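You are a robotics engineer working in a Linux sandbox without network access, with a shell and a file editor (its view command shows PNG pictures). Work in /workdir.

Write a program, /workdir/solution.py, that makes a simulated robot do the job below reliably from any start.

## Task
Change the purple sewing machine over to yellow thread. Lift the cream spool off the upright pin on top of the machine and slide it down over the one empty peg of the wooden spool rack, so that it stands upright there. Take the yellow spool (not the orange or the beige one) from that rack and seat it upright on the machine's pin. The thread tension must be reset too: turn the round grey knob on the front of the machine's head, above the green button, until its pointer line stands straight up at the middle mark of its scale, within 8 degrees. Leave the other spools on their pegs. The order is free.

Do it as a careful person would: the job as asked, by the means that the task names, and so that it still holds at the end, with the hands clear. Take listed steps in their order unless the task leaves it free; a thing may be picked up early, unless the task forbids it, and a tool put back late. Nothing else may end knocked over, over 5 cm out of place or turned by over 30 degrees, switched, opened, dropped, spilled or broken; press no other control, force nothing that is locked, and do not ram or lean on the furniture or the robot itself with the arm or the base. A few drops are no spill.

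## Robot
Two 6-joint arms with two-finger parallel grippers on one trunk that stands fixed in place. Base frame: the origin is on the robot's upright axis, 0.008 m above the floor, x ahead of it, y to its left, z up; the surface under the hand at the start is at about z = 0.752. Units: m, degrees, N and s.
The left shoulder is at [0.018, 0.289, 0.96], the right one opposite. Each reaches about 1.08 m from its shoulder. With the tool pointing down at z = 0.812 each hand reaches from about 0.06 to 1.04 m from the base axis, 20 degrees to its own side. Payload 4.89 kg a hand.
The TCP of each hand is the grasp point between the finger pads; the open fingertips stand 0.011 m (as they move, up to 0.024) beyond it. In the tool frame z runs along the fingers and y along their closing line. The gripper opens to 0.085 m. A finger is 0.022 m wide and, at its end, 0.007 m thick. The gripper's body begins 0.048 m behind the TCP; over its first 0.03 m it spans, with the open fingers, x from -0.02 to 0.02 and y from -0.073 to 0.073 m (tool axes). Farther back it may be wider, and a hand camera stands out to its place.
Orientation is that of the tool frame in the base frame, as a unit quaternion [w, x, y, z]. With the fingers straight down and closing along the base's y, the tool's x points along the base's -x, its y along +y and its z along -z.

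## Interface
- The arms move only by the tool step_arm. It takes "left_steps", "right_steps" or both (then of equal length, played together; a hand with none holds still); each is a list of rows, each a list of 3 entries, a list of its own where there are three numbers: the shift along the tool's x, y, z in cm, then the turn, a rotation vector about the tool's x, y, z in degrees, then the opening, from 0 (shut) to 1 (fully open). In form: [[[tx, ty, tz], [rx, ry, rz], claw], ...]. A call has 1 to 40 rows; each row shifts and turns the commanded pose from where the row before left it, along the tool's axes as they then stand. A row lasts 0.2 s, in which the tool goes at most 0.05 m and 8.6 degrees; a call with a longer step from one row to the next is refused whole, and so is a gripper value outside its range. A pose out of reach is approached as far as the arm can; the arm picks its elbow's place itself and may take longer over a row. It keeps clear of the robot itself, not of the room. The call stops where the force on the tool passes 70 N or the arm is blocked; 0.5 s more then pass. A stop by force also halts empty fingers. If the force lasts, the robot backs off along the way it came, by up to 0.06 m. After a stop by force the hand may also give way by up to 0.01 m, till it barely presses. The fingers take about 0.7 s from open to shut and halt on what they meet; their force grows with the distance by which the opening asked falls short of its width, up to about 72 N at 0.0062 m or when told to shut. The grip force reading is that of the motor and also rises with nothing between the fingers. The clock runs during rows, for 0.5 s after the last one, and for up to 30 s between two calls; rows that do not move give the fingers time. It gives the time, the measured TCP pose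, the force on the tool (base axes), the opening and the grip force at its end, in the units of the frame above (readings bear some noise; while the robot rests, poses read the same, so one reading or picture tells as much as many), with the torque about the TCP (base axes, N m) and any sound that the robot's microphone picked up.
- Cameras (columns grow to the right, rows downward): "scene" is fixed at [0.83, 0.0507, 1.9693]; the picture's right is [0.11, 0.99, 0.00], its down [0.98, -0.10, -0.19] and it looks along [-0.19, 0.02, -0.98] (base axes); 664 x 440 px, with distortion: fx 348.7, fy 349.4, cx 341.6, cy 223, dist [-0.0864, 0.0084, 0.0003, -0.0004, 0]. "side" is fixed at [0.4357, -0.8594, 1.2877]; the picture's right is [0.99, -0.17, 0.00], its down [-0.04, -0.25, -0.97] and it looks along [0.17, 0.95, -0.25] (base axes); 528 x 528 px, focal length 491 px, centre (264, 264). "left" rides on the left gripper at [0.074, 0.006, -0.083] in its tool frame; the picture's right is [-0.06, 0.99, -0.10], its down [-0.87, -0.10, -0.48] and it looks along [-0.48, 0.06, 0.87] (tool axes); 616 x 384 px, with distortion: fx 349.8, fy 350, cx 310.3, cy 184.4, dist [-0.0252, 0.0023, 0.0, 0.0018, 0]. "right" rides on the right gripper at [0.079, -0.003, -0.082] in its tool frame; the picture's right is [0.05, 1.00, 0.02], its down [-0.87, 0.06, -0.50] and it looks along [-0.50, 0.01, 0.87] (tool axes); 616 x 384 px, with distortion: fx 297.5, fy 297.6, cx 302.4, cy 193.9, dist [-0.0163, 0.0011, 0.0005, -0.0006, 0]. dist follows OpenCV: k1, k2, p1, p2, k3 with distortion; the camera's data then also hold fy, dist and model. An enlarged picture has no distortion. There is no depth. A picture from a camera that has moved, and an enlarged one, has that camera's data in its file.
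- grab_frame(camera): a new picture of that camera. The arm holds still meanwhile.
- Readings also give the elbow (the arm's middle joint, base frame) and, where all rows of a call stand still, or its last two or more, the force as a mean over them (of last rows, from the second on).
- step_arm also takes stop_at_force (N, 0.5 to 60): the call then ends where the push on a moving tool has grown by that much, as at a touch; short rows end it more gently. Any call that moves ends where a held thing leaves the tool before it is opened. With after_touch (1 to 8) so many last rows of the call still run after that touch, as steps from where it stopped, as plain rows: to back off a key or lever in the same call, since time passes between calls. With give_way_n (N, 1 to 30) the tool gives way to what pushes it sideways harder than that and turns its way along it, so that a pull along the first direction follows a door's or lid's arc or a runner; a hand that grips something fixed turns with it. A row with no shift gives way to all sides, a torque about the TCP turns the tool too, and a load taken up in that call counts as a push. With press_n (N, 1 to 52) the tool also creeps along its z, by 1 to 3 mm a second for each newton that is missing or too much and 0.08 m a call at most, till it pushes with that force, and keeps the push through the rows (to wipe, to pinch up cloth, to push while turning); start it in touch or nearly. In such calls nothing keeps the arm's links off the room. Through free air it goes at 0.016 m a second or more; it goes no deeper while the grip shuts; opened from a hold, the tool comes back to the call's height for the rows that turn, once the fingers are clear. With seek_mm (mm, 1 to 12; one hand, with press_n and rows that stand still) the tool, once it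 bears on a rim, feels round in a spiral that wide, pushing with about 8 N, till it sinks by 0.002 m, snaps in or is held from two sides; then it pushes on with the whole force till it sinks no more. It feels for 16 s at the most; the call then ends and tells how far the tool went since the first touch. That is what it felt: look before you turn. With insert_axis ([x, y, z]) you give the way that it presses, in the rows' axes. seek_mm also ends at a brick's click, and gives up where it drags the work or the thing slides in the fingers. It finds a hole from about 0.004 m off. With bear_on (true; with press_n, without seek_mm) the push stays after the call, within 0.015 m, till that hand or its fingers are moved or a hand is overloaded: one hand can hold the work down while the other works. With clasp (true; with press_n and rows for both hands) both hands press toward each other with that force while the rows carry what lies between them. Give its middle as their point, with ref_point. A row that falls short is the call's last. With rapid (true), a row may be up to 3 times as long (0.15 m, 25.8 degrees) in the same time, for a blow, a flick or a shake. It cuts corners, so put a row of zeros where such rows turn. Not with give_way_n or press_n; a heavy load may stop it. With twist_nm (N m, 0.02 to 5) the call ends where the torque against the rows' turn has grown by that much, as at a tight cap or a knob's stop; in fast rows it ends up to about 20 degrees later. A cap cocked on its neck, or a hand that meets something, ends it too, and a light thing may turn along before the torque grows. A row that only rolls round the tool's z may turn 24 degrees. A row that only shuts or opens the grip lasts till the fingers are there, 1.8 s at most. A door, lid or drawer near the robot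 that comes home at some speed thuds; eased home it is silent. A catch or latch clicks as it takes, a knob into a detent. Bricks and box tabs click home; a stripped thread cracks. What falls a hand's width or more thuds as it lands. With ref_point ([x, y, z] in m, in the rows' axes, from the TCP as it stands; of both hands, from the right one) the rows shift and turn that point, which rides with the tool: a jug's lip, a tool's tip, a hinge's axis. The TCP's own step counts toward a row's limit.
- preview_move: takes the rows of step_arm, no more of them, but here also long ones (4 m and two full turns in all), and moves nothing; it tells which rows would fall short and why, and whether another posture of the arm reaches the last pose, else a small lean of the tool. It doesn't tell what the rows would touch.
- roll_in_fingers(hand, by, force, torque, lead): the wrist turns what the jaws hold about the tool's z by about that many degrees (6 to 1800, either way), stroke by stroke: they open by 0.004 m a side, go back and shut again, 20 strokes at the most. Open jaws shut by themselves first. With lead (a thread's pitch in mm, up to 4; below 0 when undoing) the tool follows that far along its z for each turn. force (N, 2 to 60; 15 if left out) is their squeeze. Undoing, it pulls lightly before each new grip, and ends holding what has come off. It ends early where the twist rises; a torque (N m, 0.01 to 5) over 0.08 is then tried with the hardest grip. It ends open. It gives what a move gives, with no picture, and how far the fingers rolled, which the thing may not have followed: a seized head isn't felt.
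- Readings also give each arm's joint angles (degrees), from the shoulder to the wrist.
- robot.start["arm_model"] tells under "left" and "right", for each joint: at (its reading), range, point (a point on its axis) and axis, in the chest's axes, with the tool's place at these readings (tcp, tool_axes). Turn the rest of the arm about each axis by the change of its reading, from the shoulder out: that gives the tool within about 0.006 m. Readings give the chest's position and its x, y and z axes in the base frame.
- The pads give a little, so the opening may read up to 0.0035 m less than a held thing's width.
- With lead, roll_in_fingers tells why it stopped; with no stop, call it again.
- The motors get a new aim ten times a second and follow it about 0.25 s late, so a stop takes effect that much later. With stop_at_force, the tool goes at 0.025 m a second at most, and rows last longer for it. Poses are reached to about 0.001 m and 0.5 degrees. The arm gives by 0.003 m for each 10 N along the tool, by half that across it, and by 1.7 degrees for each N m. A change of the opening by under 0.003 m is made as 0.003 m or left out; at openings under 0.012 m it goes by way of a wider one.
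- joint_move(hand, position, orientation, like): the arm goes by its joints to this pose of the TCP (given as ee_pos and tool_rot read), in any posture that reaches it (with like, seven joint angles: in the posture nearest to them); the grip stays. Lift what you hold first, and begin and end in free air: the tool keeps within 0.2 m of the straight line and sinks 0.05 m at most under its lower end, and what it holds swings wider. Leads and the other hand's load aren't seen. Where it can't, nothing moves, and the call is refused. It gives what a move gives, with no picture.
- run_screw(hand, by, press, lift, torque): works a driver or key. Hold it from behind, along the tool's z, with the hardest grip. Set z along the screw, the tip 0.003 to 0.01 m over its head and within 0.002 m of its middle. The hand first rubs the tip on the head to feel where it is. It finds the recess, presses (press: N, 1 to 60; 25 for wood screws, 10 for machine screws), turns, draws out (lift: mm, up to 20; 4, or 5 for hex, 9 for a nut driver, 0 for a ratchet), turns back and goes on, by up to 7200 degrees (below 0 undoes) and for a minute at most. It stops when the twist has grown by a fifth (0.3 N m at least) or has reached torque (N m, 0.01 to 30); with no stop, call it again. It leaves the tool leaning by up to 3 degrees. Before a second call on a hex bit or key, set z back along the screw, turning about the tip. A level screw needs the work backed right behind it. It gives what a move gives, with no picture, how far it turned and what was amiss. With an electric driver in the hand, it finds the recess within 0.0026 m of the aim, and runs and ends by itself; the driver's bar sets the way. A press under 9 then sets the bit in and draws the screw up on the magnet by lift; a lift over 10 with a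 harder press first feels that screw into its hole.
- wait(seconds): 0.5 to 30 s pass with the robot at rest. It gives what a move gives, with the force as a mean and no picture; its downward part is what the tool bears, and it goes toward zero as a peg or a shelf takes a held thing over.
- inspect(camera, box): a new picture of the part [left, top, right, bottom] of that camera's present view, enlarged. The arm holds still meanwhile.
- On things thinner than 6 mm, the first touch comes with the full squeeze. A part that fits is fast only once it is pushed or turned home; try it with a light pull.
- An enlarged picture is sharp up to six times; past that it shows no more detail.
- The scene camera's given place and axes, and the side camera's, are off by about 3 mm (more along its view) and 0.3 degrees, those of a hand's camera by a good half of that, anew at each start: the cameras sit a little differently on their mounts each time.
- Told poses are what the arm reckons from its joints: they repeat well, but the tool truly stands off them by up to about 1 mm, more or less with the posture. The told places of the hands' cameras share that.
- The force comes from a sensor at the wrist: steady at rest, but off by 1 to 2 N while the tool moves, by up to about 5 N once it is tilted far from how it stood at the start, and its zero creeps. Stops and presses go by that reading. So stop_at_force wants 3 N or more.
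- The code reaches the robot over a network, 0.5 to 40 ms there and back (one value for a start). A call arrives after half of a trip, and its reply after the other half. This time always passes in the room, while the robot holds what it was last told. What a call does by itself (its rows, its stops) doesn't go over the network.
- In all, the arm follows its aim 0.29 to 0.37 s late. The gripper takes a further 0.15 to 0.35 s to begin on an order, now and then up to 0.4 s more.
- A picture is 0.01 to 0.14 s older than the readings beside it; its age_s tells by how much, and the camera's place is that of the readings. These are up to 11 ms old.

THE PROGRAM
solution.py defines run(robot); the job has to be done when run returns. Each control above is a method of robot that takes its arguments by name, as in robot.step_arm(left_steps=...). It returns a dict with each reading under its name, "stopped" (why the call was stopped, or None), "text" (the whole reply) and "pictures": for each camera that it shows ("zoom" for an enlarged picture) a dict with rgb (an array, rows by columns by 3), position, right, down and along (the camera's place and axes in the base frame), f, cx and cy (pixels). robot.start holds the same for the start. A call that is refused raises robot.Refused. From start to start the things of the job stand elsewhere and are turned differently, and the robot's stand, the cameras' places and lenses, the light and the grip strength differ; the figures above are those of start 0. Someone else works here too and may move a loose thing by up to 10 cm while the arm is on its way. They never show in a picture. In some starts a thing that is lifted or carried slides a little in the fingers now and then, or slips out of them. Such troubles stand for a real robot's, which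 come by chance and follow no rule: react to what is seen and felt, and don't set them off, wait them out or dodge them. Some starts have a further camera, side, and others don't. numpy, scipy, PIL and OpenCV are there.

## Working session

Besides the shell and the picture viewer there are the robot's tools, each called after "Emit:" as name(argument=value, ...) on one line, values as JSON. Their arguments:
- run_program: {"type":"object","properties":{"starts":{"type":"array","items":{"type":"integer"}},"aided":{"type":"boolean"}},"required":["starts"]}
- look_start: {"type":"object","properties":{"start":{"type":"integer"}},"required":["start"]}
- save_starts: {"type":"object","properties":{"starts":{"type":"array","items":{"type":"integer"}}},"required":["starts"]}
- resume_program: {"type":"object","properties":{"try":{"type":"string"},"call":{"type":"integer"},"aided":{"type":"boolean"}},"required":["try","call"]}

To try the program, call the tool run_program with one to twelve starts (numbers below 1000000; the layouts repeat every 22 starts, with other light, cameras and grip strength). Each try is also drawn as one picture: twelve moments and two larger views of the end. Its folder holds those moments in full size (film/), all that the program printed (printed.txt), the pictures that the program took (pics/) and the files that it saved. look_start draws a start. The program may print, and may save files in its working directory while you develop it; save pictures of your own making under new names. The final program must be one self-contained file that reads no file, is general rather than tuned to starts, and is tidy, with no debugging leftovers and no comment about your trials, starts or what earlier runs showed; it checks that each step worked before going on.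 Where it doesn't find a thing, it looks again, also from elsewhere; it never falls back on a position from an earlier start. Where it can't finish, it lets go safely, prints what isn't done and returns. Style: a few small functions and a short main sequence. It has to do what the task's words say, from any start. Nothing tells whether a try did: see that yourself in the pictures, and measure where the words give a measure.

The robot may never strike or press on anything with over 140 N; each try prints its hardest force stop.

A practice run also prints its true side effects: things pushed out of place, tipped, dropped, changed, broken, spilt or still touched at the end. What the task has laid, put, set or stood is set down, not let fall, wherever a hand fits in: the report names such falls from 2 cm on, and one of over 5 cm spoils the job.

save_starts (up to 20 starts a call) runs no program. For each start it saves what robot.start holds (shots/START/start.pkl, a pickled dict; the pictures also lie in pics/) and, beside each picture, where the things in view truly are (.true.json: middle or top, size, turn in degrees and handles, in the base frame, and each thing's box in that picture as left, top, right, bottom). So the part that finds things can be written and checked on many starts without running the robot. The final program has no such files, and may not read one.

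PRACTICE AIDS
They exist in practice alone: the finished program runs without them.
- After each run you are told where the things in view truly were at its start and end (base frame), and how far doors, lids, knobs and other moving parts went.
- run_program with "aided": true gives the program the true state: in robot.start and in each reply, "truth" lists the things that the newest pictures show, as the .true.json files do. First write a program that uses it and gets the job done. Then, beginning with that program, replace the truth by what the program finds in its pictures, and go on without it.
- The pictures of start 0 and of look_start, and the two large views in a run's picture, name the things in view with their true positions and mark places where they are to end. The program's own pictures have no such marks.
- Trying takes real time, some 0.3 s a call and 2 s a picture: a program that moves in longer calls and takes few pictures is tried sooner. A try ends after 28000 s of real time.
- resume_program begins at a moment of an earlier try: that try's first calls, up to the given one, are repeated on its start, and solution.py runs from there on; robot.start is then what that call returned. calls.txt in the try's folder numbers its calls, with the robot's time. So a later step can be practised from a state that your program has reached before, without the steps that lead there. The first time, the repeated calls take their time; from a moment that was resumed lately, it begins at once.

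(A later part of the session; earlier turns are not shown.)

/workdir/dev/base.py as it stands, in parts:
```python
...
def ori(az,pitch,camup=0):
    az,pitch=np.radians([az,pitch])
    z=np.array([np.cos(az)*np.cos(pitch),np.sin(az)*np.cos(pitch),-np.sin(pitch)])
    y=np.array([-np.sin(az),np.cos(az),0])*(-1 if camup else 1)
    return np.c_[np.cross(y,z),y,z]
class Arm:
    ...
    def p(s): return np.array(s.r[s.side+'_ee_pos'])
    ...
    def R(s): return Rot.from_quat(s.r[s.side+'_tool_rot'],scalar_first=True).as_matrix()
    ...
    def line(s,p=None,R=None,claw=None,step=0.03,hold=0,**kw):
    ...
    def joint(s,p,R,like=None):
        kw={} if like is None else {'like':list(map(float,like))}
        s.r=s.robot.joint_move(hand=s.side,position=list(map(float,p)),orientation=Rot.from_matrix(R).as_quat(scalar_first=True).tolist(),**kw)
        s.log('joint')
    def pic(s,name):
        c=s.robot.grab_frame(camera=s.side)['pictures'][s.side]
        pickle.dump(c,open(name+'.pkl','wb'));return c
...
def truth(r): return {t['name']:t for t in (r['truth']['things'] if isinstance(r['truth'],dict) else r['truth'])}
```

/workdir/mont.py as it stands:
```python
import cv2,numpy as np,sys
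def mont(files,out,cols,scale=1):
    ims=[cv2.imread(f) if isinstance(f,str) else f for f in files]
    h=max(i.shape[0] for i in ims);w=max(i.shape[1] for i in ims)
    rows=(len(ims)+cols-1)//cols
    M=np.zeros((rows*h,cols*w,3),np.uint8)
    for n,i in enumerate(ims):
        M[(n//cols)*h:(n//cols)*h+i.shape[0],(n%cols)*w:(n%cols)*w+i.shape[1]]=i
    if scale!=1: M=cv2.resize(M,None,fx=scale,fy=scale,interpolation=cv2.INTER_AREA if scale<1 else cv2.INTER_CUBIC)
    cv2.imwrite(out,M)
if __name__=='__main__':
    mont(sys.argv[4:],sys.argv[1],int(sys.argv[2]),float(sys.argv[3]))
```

Emit:
run_program(starts=[0], aided=true)

```text
start 0: the program ran to its end; ended at 33 s after 28 calls; force stops 0; side effects: spool cream is still touched; picture: runs/004_start0/film.png
truly, at the start (base frame, m): cream thread spool middle [0.994, 0.03, 1.025], turned -90.0 degrees; free rack peg top [0.428, 0.217, 0.763], turned -90.0 degrees; yellow thread spool middle [0.498, -0.13, 0.821], turned 65.0 degrees; spool pin top [0.994, 0.03, 0.998], turned -90.0 degrees; tension dial middle [0.937, 0.237, 0.94], turned to -38.0 degrees (shut -40.0, open 40.0)
truly, at the end (base frame, m): cream thread spool middle [0.429, 0.218, 0.791], turned -155.0 degrees; free rack peg top [0.428, 0.217, 0.763], turned -90.0 degrees; yellow thread spool middle [0.498, -0.13, 0.821], turned 65.0 degrees; spool pin top [0.994, 0.03, 0.998], turned -90.0 degrees; tension dial middle [0.937, 0.237, 0.94], turned to -38.0 degrees (shut -40.0, open 40.0); white thread spool middle [0.429, 0.159, 0.791], turned -53.0 degrees; teal thread spool middle [0.496, 0.218, 0.821], turned 169.0 degrees; blue thread spool middle [0.497, 0.16, 0.821], turned -154.0 degrees; grey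 thread spool middle [0.429, 0.101, 0.791], turned -16.0 degrees; purple thread spool middle [0.497, 0.102, 0.821], turned -117.0 degrees; black thread spool middle [0.429, 0.043, 0.791], turned 21.0 degrees; spool rack middle [0.463, 0.044, 0.793], turned -90.0 degrees; pink thread spool middle [0.497, 0.044, 0.821], turned -80.0 degrees; beige thread spool middle [0.43, -0.015, 0.791], turned 58.0 degrees; red thread spool middle [0.498, -0.014, 0.821], turned -43.0 degrees; brown thread spool middle [0.43, -0.073, 0.791], turned 95.0 degrees
truly, parts that move: tension dial turns from -40 (shut) to 40 (open) degrees: -38 at the start, -38 to -38 on the way, -38 at the end; speed control slides from -32 (shut) to 32 (open) mm: 0 at the start, 0 to 0 on the way, 0 at the end; needle button slides from 0 (shut) to 3 (open) mm: -0 at the start, -0 to -0 on the way, -0 at the end; thread take-up slides from -2 (shut) to 36 (open) mm: -0 at the start, -0 to -0 on the way, -0 at the end; start-stop button slides from 0 (shut) to 3 (open) mm: -0 at the start, -0 to -0 on the way, -0 at the end; needle bar slides from -1 (shut) to 33 (open) mm: -0 at the start, -0 to -0 on the way, -0 at the end; presser foot lever turns from 0 (shut) to 50 (open) degrees: -0 at the start, -0 to -0 on the way, -0 at the end; ruler foot slides from 0 (shut) to 11 (open) mm: -0 at the start, -0 to -0 on the way, -0 at the end
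0.20 t 20.6 [0.9941 0.0298 1.108 ] F [-1.6, 2.2, -1.1] T [-0.25, -0.23, -0.15] gap 0.0304 72.0 q [15.1, 58.4, 0.0, 30.9, 139.1, 90.1, -0.1] None []
c5 [110, 0, 403, 222] {'position': array([0.8891, 0.0653, 1.1063]), 'right': array([0.2181, 0.9696, 0.1115]), 'down': array([ 0.1668, -0.1496,  0.9746]), 'along': array([ 0.9616, -0.1941, -0.1943]), 'f': 597.3, 'cx': 402.7, 'cy': 320.0, 'age_s': 0.108, 'rgb': (385, 616, 3)}
line err [-0.2  0.6 -0.8] 0.25 t 22.6 [0.8438 0.0306 1.1072] F [-1.3, 2.6, -0.3] T [-0.26, -0.13, -0.19] gap 0.0304 71.9 q [18.3, 35.1, 0.0, 73.0, 158.3, 92.6, 2.1] None []
line err [-0.6 -1.6 -0.7] 0.44 t 26.6 [0.4274 0.2154 1.0123] F [0.3, -0.5, -0.2] T [0.06, -0.02, 0.06] gap 0.0304 72.0 q [-20.0, -19.4, 0.0, 135.7, 104.4, 40.7, -105.4] None []
line err [0.3 1.2 0.4] 0.10 t 28.3 [0.4283 0.2182 0.8734] F [0.3, -0.6, 0.3] T [0.11, 0.02, 0.08] gap 0.0304 71.7 q [-20.2, 1.0, 0.0, 147.8, 137.0, 41.1, -105.6] None []
g1 [111, 0, 402, 231] {'position': array([0.4158, 0.3284, 0.8713]), 'right': array([0.9709, 0.2126, 0.1107]), 'down': array([-0.0647, -0.2125,  0.975 ]), 'along': array([ 0.2309, -0.9537, -0.1925]), 'f': 574.1, 'cx': 399.0, 'cy': 307.6, 'age_s': 0.113, 'rgb': (385, 616, 3)}
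line err [1.3 1.1 5.8] 0.12 t 33.2 [0.4293 0.2181 0.7988] F [0.0, -0.5, 1.1] T [0.09, 0.0, 0.09] gap 0.0304 71.8 q [-20.0, 19.5, 0.0, 150.2, 158.0, 41.1, -105.4] stopped in row 21 (left hand): the force on the tool changed by as much as was asked; the commanded pose now lies on the row's line, as far along as the tool got []
clock: 33.2
left_ee_pos: [0.4293, 0.2181, 0.7988]
left_tool_rot: [0.323, 0.583, 0.694, -0.271]
left_wrist_force: [0.0, -0.5, 1.1]
left_wrist_torque: [0.09, 0.0, 0.09]
left_finger_gap: 0.0304
left_finger_force: 71.8
left_joint angles: [-20.0, 19.5, 0.0, 150.2, 158.0, 41.1, -105.4]
left_elbow: [0.1961, 0.4621, 1.3612]
right_ee_pos: [0.3788, -0.0841, 1.2957]
right_tool_rot: [0.0, 0.0, 1.0, 0.0]
right_wrist_force: [-0.1, 1.0, 0.7]
right_wrist_torque: [-0.14, -0.02, 0.02]
right_finger_gap: 0.0851
right_finger_force: 0.1
right_joint angles: [29.7, -2.4, 0.0, 69.4, 67.0, 90.0, 29.7]
right_elbow: [0.041, -0.4231, 1.3852]
left joints allow a turn about the tool's z of: [70.0, -280.0]
chest position: [0.0, 0.0001, 0.9598]
chest axes: [[1.0, 0.0, 0.0], [0.0, 1.0, 0.0001], [0.0, -0.0001, 1.0]]
stopped in row 21 (left hand): the force on the tool changed by as much as was asked; the commanded pose now lies on the row's line, as far along as the tool got
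```

```bash
cd /workdir; ls runs/004_start0 runs/004_start0/pics; cat runs/004_start0/printed.txt | cut -c1-330 | head -75; cat runs/004_start0/calls.txt | cut -c1-150
```

```text
runs/004_start0:
c0.pkl
c1.pkl
c2.pkl
c3.pkl
c4.pkl
c5.pkl
calls.txt
film
film.png
g0.pkl
g1.pkl
g2.pkl
k0.pkl
k1.pkl
k2.pkl
k3.pkl
k4.pkl
m0.pkl
pics
printed.txt
solution.py

runs/004_start0/pics:
000_left.json
000_left.png
000_right.json
000_right.png
000_scene.json
000_scene.png
000_side.json
000_side.png
002_left.json
002_left.png
005_left.json
005_left.png
006_zoom.json
006_zoom.png
007_zoom.json
007_zoom.png
009_left.json
009_left.png
010_zoom.json
010_zoom.png
012_left.json
012_left.png
013_zoom.json
013_zoom.png
017_left.json
017_left.png
020_left.json
020_left.png
022_left.json
022_left.png
023_zoom.json
023_zoom.png
029_left.json
029_left.png
030_zoom.json
030_zoom.png
032_left.json
032_left.png
033_side.json
033_side.png
{'cream thread spool': {'name': 'cream thread spool', 'centre': [0.994, 0.03, 1.025], 'size': [0.032, 0.032, 0.055], 'yaw': -90.0, 'tilt': 0, 'foot_top_z': [0.998, 1.053]}, 'free rack peg': {'name': 'free rack peg', 'top': [0.428, 0.217, 0.763], 'size': [0.04, 0.04], 'yaw': -90.0}, 'yellow thread spool': {'name': 'yellow thread 
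line err [-1.0625 -0.672   0.5823] 0.12 t 3.3 [0.654  0.1253 1.0948] F [-2.2, 3.3, -0.2] T [-0.3, -0.18, -0.35] gap 0.0851 0.1 q [21.0, 12.5, 0.0, 111.9, 177.4, 107.2, 12.4] None []
clock: 3.3
left_ee_pos: [0.654, 0.1253, 1.0948]
left_tool_rot: [0.462, 0.0, 0.887, 0.001]
left_wrist_force: [-2.2, 3.3, -0.2]
left_wrist_torque: [-0.3, -0.18, -0.35]
left_finger_gap: 0.0851
left_finger_force: 0.1
left_joint angles: [21.0, 12.5, 0.0, 111.9, 177.4, 107.2, 12.4]
left_elbow: [0.143, 0.3811, 1.3752]
right_ee_pos: [0.3787, -0.084, 1.2957]
right_tool_rot: [0.0, 0.0, 1.0, 0.0]
right_wrist_force: [-0.3, 0.2, 0.5]
right_wrist_torque: [-0.02, -0.06, 0.01]
right_finger_gap: 0.0851
right_finger_force: 0.0
right_joint angles: [29.7, -2.4, 0.0, 69.4, 67.0, 90.0, 29.7]
right_elbow: [0.041, -0.4231, 1.3852]
left joints allow a turn about the tool's z of: [180.0, -160.0]
chest position: [0.0, 0.0001, 0.9598]
chest axes: [[1.0, -0.0001, 0.0], [0.0001, 1.0, 0.0], [0.0, 0.0, 1.0]]
line err [ 1.1276 -1.8223 -0.7865] 0.44 t 6.0 [0.8821 0.2181 0.9639] F [-1.0, 3.6, -0.5] T [-0.29, -0.1, -0.41] gap 0.0851 0.0 q [6.2, 43.8, 0.0, 89.3, 192.8, 95.1, 3.4] None []
k1 [231, 103, 396, 269] {'position': array([0.7735, 0.2252, 0.9425]), 'right': array([-0.0586,  0.9938,  0.0945]), 'down': array([ 0.0277, -0.093 ,  0.9953]), 'along': array([ 0.9979,  0.0609, -0.0222]), 'f': 809.0, 'cx': 300.8, 'cy': 188.7, 'age_s': 0.103, 'rgb': (385, 616, 3)}
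k2 [169, 41, 458, 331] {'position': array([0.7735, 0.2252, 0.9425]), 'right': array([-0.0587,  0.9938,  0.0945]), 'down': array([ 0.0274, -0.093 ,  0.9953]), 'along': array([ 0.9979,  0.061 , -0.0219]), 'f': 460.1, 'cx': 304.2, 'cy': 190.3, 'age_s': 0.109, 'rgb': (385, 616, 3)}
line err [0.1777 0.1536 0.2885] 0.19 t 8.4 [0.8914 0.2711 0.9702] F [-0.7, 0.9, -0.4] T [-0.12, -0.12, 0.08] gap 0.0851 0.0 q [-11.2, 42.3, 0.0, 82.3, 159.3, 44.2, -46.3] None []
k4 [205, 80, 411, 286] {'position': array([0.8261, 0.3601, 0.9583]), 'right': array([0.7279, 0.6768, 0.1095]), 'down': array([-0.0076, -0.1517,  0.9884]), 'along': array([ 0.6856, -0.7203, -0.1053]), 'f': 650.5, 'cx': 312.6, 'cy': 195.0, 'age_s': 0.087, 'rgb': (385, 616, 3)}
line err [-0.8107 -0.1984 -0.0624] 0.28 t 11.0 [0.906  0.0336 1.0656] F [-1.4, 3.2, -1.6] T [-0.34, -0.27, -0.27] gap 0.0851 0.1 q [16.6, 44.5, 0.0, 63.3, 158.0, 91.4, 0.9] None []
c1 [232, 105, 388, 261] {'position': array([0.8005, 0.0687, 1.0632]), 'right': array([0.217 , 0.9697, 0.1124]), 'down': array([ 0.1598, -0.1488,  0.9759]), 'along': array([ 0.963 , -0.1939, -0.1872]), 'f': 860.6, 'cx': 308.9, 'cy': 195.9, 'age_s': 0.096, 'rgb': (385, 616, 3)}
line err [ 0.0971  0.6867 -0.5394] 0.38 t 12.7 [0.9571 0.0406 1.0646] F [-1.3, 2.5, -0.8] T [-0.28, -0.2, -0.19] gap 0.0592 0.1 q [15.0, 51.3, 0.0, 50.7, 151.9, 89.7, 0.2] None []
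line err [0.  0.1 0.4] 0.20 t 14.8 [0.994  0.0301 1.0334] F [-1.4, 2.5, -0.3] T [-0.28, -0.16, -0.19] gap 0.0592 0.0 q [15.1, 59.6, 0.0, 39.5, 148.9, 90.1, -0.1] None []
line err [-0.1  0.   0.1] 0.00 t 16.9 [0.9939 0.0301 1.0335] F [-1.2, 3.1, 0.1] T [-0.3, -0.12, -0.23] gap 0.0304 71.5 q [15.1, 59.6, 0.0, 39.5, 148.9, 90.1, -0.1] None []
clock: 16.9
left_ee_pos: [0.9939, 0.0301, 1.0335]
left_tool_rot: [0.418, 0.119, 0.899, -0.054]
left_wrist_force: [-1.2, 3.1, 0.1]
left_mean force: [-1.47, 2.8, -0.18]
left_wrist_torque: [-0.3, -0.12, -0.23]
left_finger_gap: 0.0304
left_finger_force: 71.5
left_joint angles: [15.1, 59.6, 0.0, 39.5, 148.9, 90.1, -0.1]
left_elbow: [0.4119, 0.3179, 1.1748]
right_ee_pos: [0.3788, -0.084, 1.2957]
right_tool_rot: [0.0, 0.0, 1.0, 0.0]
right_wrist_force: [0.0, 0.7, 0.4]
right_mean force: [0.08, 0.69, 0.6]
right_wrist_torque: [-0.09, -0.01, 0.01]
right_finger_gap: 0.0851
right_finger_force: 0.1
right_joint angles: [29.7, -2.3, 0.0, 69.4, 67.0, 90.0, 29.7]
right_elbow: [0.041, -0.4231, 1.3852]
left joints allow a turn about the tool's z of: [170.0, -170.0]
chest position: [0.0, 0.0001, 0.9598]
chest axes: [[1.0, 0.0, 0.0], [0.0, 1.0, 0.0], [0.0, 0.0, 1.0]]
line err [ 0.1 -0.2  0. ] 0.20 t 20.6 [0.9941 0.0298 1.108 ] F [-1.6, 2.2, -1.1] T [-0.25, -0.23, -0.15] gap 0.0304 72.0 q [15.1, 58.4, 0.0, 30.9, 139.1, 90.1, -0.1] None []
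c5 [110, 0, 403, 222] {'position': array([0.8891, 0.0653, 1.1063]), 'right': array([0.2181, 0.9696, 0.1115]), 'down': array([ 0.1668, -0.1496,  0.9746]), 'along': array([ 0.9616, -0.1941, -0.1943]), 'f': 597.3, 'cx': 402.7, 'cy': 320.0, 'age_s': 0.108, 'rgb': (385, 616, 3)}
line err [-0.2  0.6 -0.8] 0.25 t 22.6 [0.8438 0.0306 1.1072] F [-1.3, 2.6, -0.3] T [-0.26, -0.13, -0.19] gap 0.0304 71.9 q [18.3, 35.1, 0.0, 73.0, 158.3, 92.6, 2.1] None []
line err [-0.6 -1.6 -0.7] 0.44 t 26.6 [0.4274 0.2154 1.0123] F [0.3, -0.5, -0.2] T [0.06, -0.02, 0.06] gap 0.0304 72.0 q [-20.0, -19.4, 0.0, 135.7, 104.4, 40.7, -105.4] None []
line err [0.3 1.2 0.4] 0.10 t 28.3 [0.4283 0.2182 0.8734] F [0.3, -0.6, 0.3] T [0.11, 0.02, 0.08] gap 0.0304 71.7 q [-20.2, 1.0, 0.0, 147.8, 137.0, 41.1, -105.6] None []
g1 [111, 0, 402, 231] {'position': array([0.4158, 0.3284, 0.8713]), 'right': array([0.9709, 0.2126, 0.1107]), 'down': array([-0.0647, -0.2125,  0.975 ]), 'along': array([ 0.2309, -0.9537, -0.1925]), 'f': 574.1, 'cx': 399.0, 'cy': 307.6, 'age_s': 0.113, 'rgb': (385, 616, 3)}
line err [1.3 1.1 5.8] 0.12 t 33.2 [0.4293 0.2181 0.7988] F [0.0, -0.5, 1.1] T [0.09, 0.0, 0.09] gap 0.0304 71.8 q [-20.0, 19.5, 0.0, 150.2, 158.0, 41.1, -105.4] stopped in row 21 (left hand): the force on the tool changed by as much as was asked; the commanded pose now lies on the row's line, as far along as the tool got []
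clock: 33.2
left_ee_pos: [0.4293, 0.2181, 0.7988]
left_tool_rot: [0.323, 0.583, 0.694, -0.271]
left_wrist_force: [0.0, -0.5, 1.1]
left_wrist_torque: [0.09, 0.0, 0.09]
left_finger_gap: 0.0304
left_finger_force: 71.8
left_joint angles: [-20.0, 19.5, 0.0, 150.2, 158.0, 41.1, -105.4]
left_elbow: [0.1961, 0.4621, 1.3612]
right_ee_pos: [0.3788, -0.0841, 1.2957]
right_tool_rot: [0.0, 0.0, 1.0, 0.0]
right_wrist_force: [-0.1, 1.0, 0.7]
right_wrist_torque: [-0.14, -0.02, 0.02]
right_finger_gap: 0.0851
1 3.3 s step_arm
2 3.3 s grab_frame
3 6.0 s step_arm
4 6.0 s grab_frame
5 6.1 s inspect
6 6.1 s inspect
7 8.4 s step_arm
8 8.4 s grab_frame
9 8.5 s inspect
10 11.0 s step_arm
11 11.0 s grab_frame
12 11.0 s inspect
13 12.7 s step_arm
14 14.8 s step_arm
15 14.8 s grab_frame
16 16.9 s step_arm
17 16.9 s grab_frame
18 20.6 s step_arm
19 20.6 s grab_frame
20 20.7 s inspect
21 22.6 s step_arm
22 26.6 s step_arm
23 28.3 s step_arm
24 28.3 s grab_frame
25 28.4 s inspect
26 33.2 s step_arm
27 33.3 s grab_frame
28 33.3 s grab_frame
```

View /workdir/runs/004_start0/film.png

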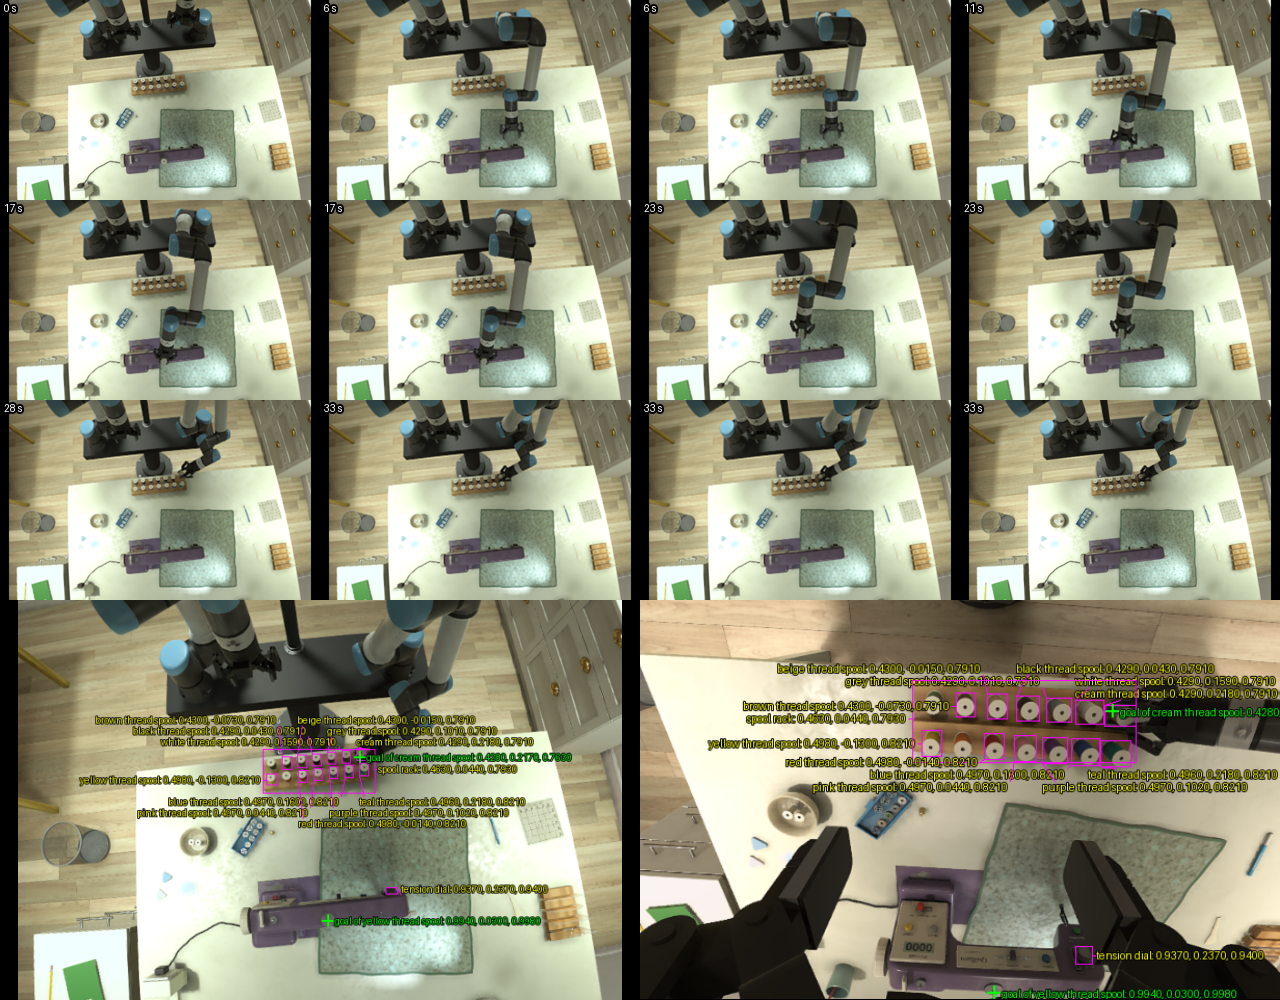

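```bash
cd /workdir; cat > show.py <<'E'
import sys,pickle,cv2,numpy as np
from mont import mont
out,cols,rot=sys.argv[1],int(sys.argv[2]),int(sys.argv[3])
ims=[]
for f in sys.argv[4:]:
    i=cv2.imread(f) if f.endswith('png') else pickle.load(open(f,'rb'))['rgb'][:,:,::-1]
    i=np.ascontiguousarray(i[::-1,::-1] if rot else i)
    cv2.putText(i,f.replace('runs/','').replace('pics/',''),(3,12),0,0.45,(0,255,255),1)
    ims.append(i)
mont(ims,out,cols)
E
python3 show.py my/a.png 3 1 runs/004_start0/{m0,k0,k1,k2,k3,k4,c0,c1,c2,c3,c4,c5,g0,g1,g2}.pkl
```

```text
(no output)
```

View /workdir/my/a.png

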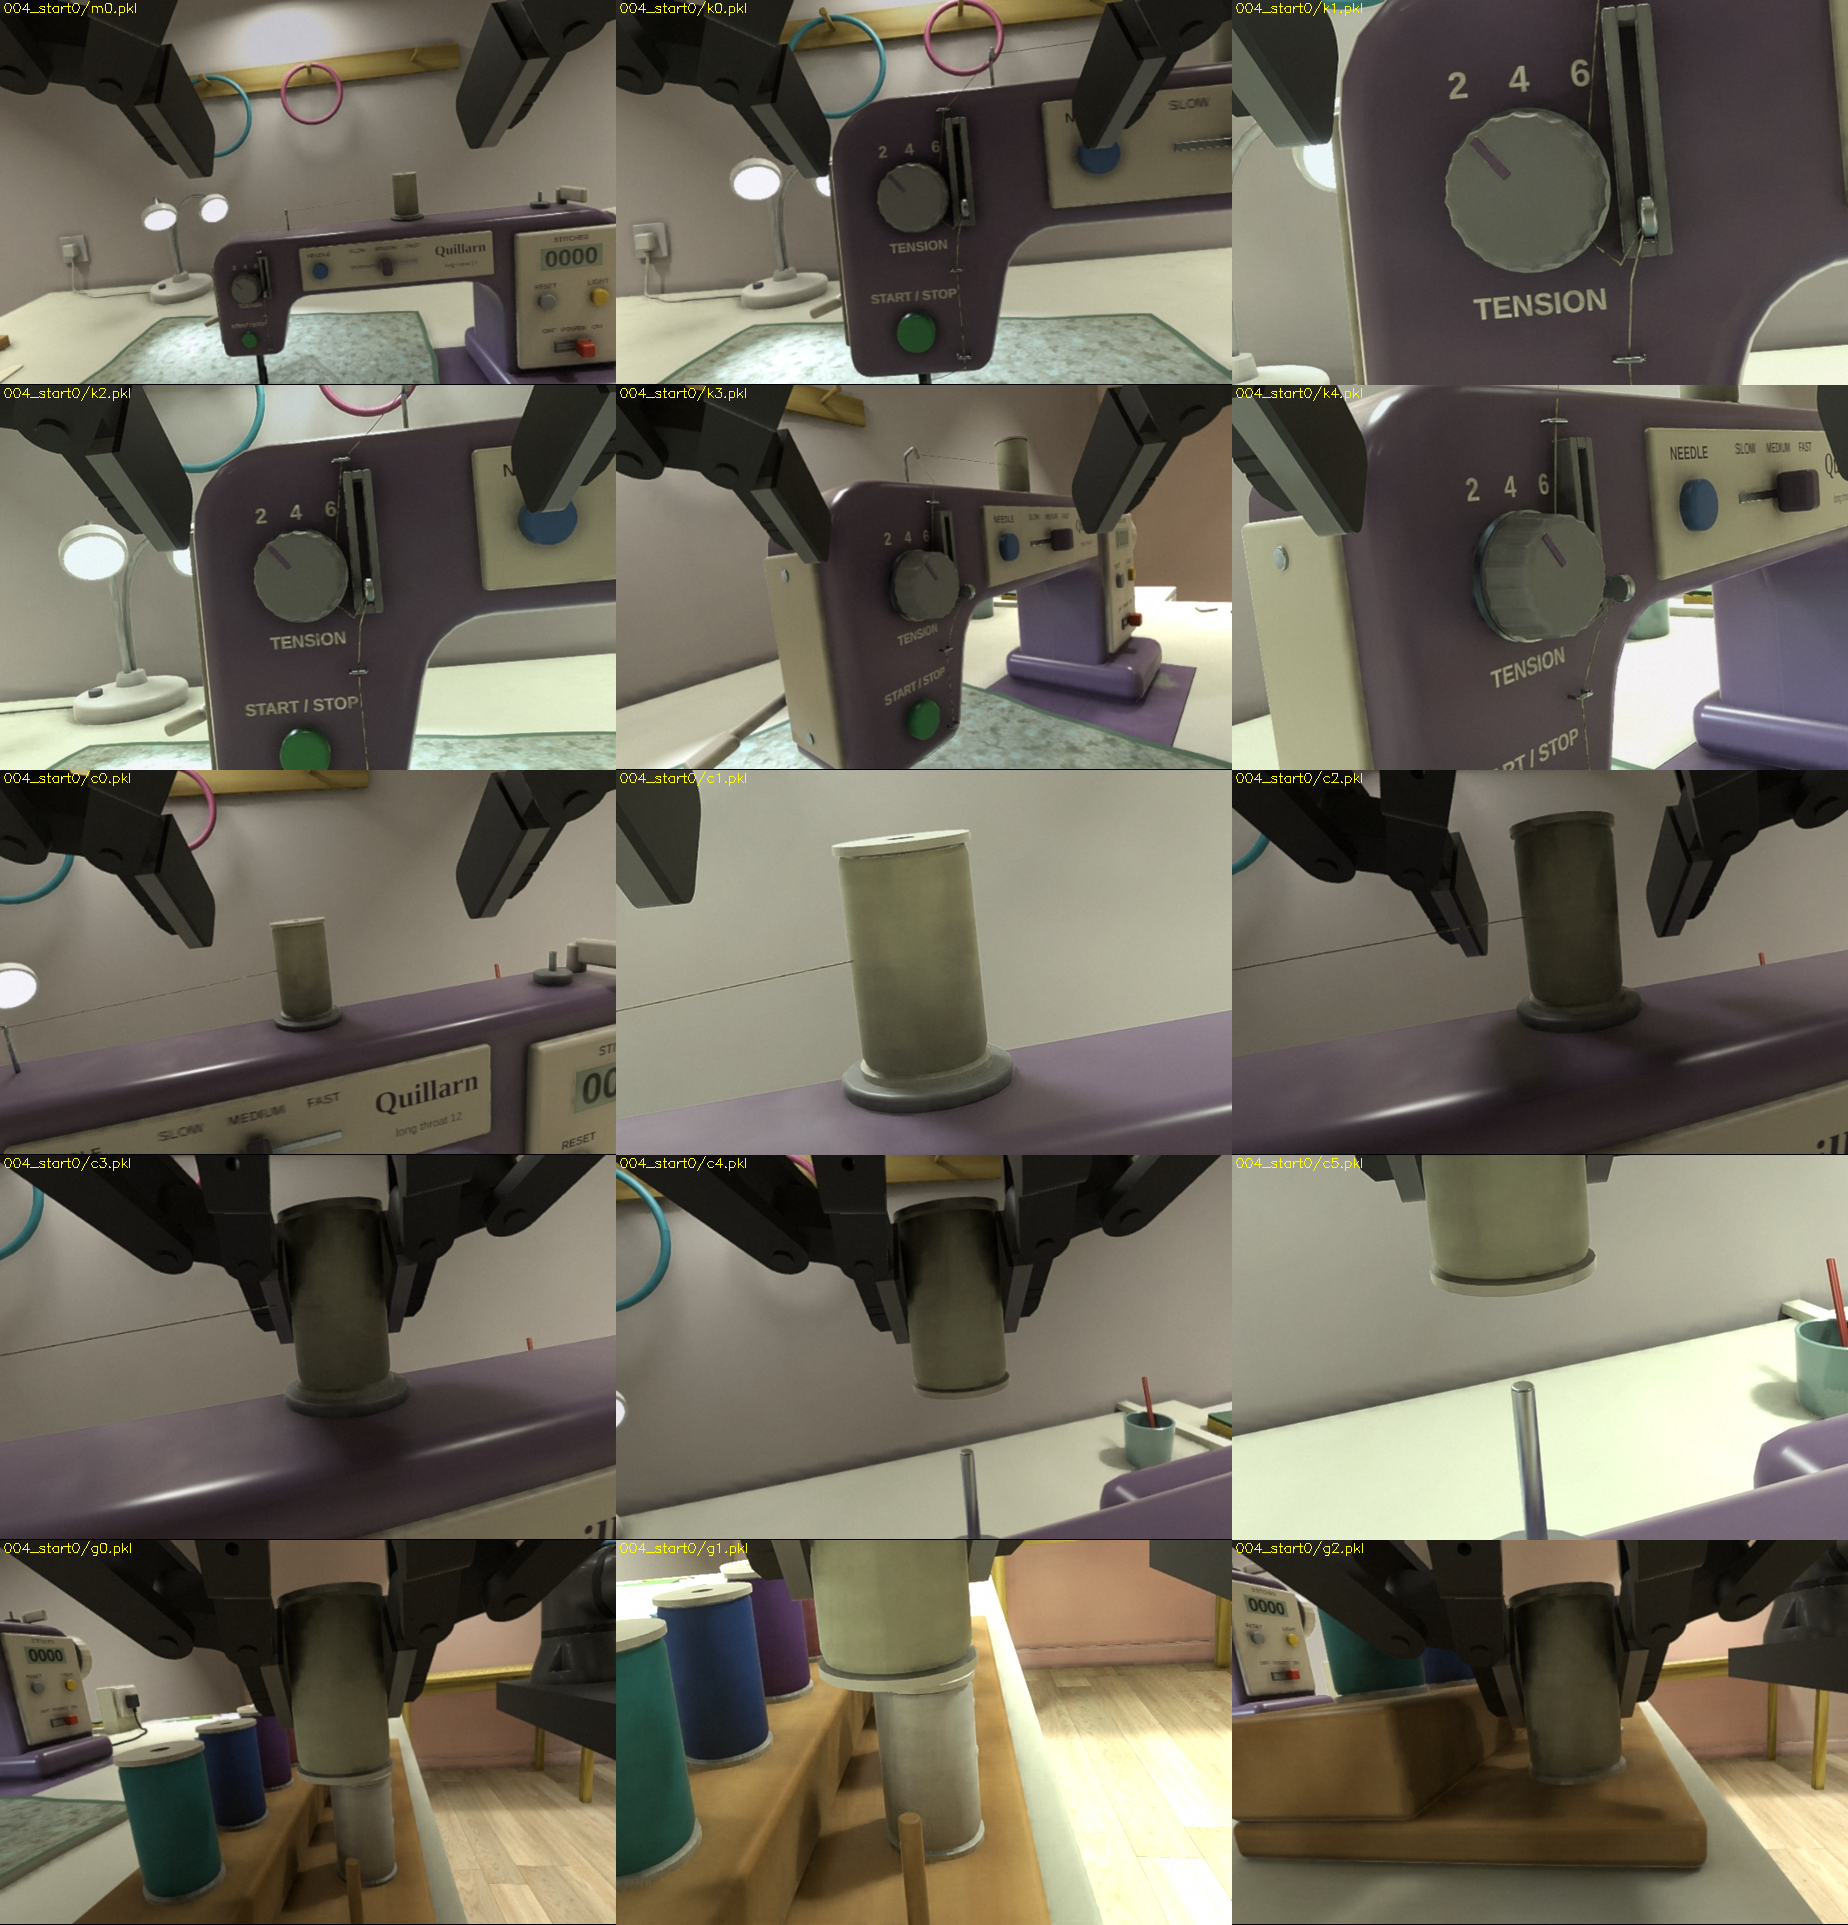

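View /workdir/runs/004_start0/pics/033_side.png

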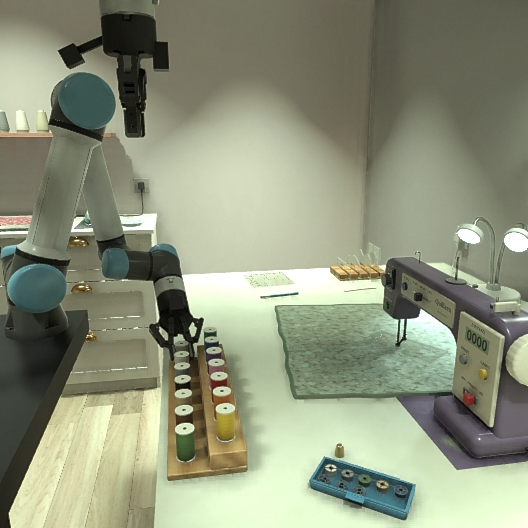

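```bash
cd /workdir; cat > dev/e2.py <<'E'
def rel(a,robot,name,tag):
    T=truth(robot.grab_frame(camera=a.side))
    t=T[name];d=np.array(t['centre'])-a.p
    z=a.R[:,2];h=np.array([z[0],z[1],0]);h/=np.linalg.norm(h)
    print('REL',tag,name,'fwd %.1f lat %.1f up %.1f tilt %s'%(d@h*1e3,d@a.R[:,1]*1e3,d[2]*1e3,t['tilt']),'gap',a.r[a.side+'_finger_gap'],'t',a.r['clock'],'peg',T['free rack peg']['top'],T['free rack peg']['yaw'],a.r['stopped'])
    return T
def azto(side,p): return np.degrees(np.arctan2(p[1]-(0.29 if side=='left' else -0.29),p[0]-0.03))
def carry(a,robot,name,dst,az0,az1):
    T=truth(robot.grab_frame(camera='scene'))
    c=np.array(T[name]['centre']);R=ori(az0,40)
    G=c+[0,0,0.008]
    a.line(G-R[:,2]*0.12+[0,0,0.08],R,claw=0.62)
    T=rel(a,robot,name,'near');G=np.array(T[name]['centre'])+[0,0,0.008]
    a.line(G-R[:,2]*0.05,R)
    T=rel(a,robot,name,'near2');G=np.array(T[name]['centre'])+[0,0,0.008]
    a.line(G,R,step=0.01,hold=2)
    a.line(claw=0.0,hold=3)
    rel(a,robot,name,'shut')
    a.line(G+[0,0,0.07],R,step=0.006)
    rel(a,robot,name,'lifted')
    g=np.array(T[dst]['top']);R1=ori(az1,40)
    if dst=='spool pin':
        a.line(G+[0,0,0.12],R)
        a.line(g+[-0.15,0,0.11],R1)
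    else:
        a.line(G+[-0.15,0,0.07],R)
        a.line(g+[0,0,0.16],R1)
    T=rel(a,robot,name,'carried');g=np.array(T[dst]['top'])
    a.line(g+[0,0,0.10],R1,hold=2)
    T=rel(a,robot,name,'above');g=np.array(T[dst]['top'])
    if a.r[a.side+'_finger_gap']<0.02: 
        print('DROPPED');robot.grab_frame(camera='scene');a.line(a.p+[-0.0,0,0.03]-R1[:,2]*0.1,claw=0.62);return
    d=np.array(T[name]['centre'])-a.p;d[2]=0
    a.line(g-d+[0,0,0.095],R1,hold=2)
    a.line(g-d+[0,0,0.025],R1,step=0.004,stop_at_force=5)
    rel(a,robot,name,'down')
    a.line(claw=0.62,hold=2)
    a.line(a.p-R1[:,2]*0.06,R1)
    a.line(a.p-R1[:,2]*0.04+[0,0,0.1],R1)
def run(robot):
    T=truth(robot.start)
    L=Arm(robot,'left');Rr=Arm(robot,'right')
    L.line([0.45,0.45,1.15],ori(0,70));Rr.line([0.45,-0.45,1.15],ori(0,70))
    c=np.array(T['cream thread spool']['centre']);yaw=T['free rack peg']['yaw']+90
    carry(L,robot,'cream thread spool','free rack peg',azto('left',c),yaw-85)
    L.line([0.45,0.45,1.15],ori(0,70))
    carry(Rr,robot,'yellow thread spool','spool pin',yaw+85,azto('right',c))
    Rr.line([0.45,-0.45,1.15],ori(0,70))
    k=np.array(T['tension dial']['centre']);ax=np.array(T['tension dial']['axis']);ax/=np.linalg.norm(ax)
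    az=np.degrees(np.arctan2(ax[1],ax[0]))
    def kR(roll): return ori(az,0,1)@Rot.from_euler('z',roll,degrees=True).as_matrix()
    try: L.joint(k-ax*0.12+[0,0,0.2],kR(-90),like=[10,20,0,100,30,-90,-90])
    except robot.Refused as e: print('REFUSED',e);return
    L.line(k-ax*0.06,kR(-90-19),claw=0.55)
    L.pic('k0')
    L.line(k-ax*0.016,kR(-90-19),step=0.004,stop_at_force=5)
    L.line(claw=0.33,hold=3)
    L.pic('k1');robot.grab_frame(camera='side')
    r=L.line(R=kR(-90+19),hold=2);print(r['text'][-200:])
    L.line(claw=0.55,hold=2)
    L.line(k-ax*0.1)
E
cat dev/base.py dev/e2.py > solution.py
```

```text
(no output)
```

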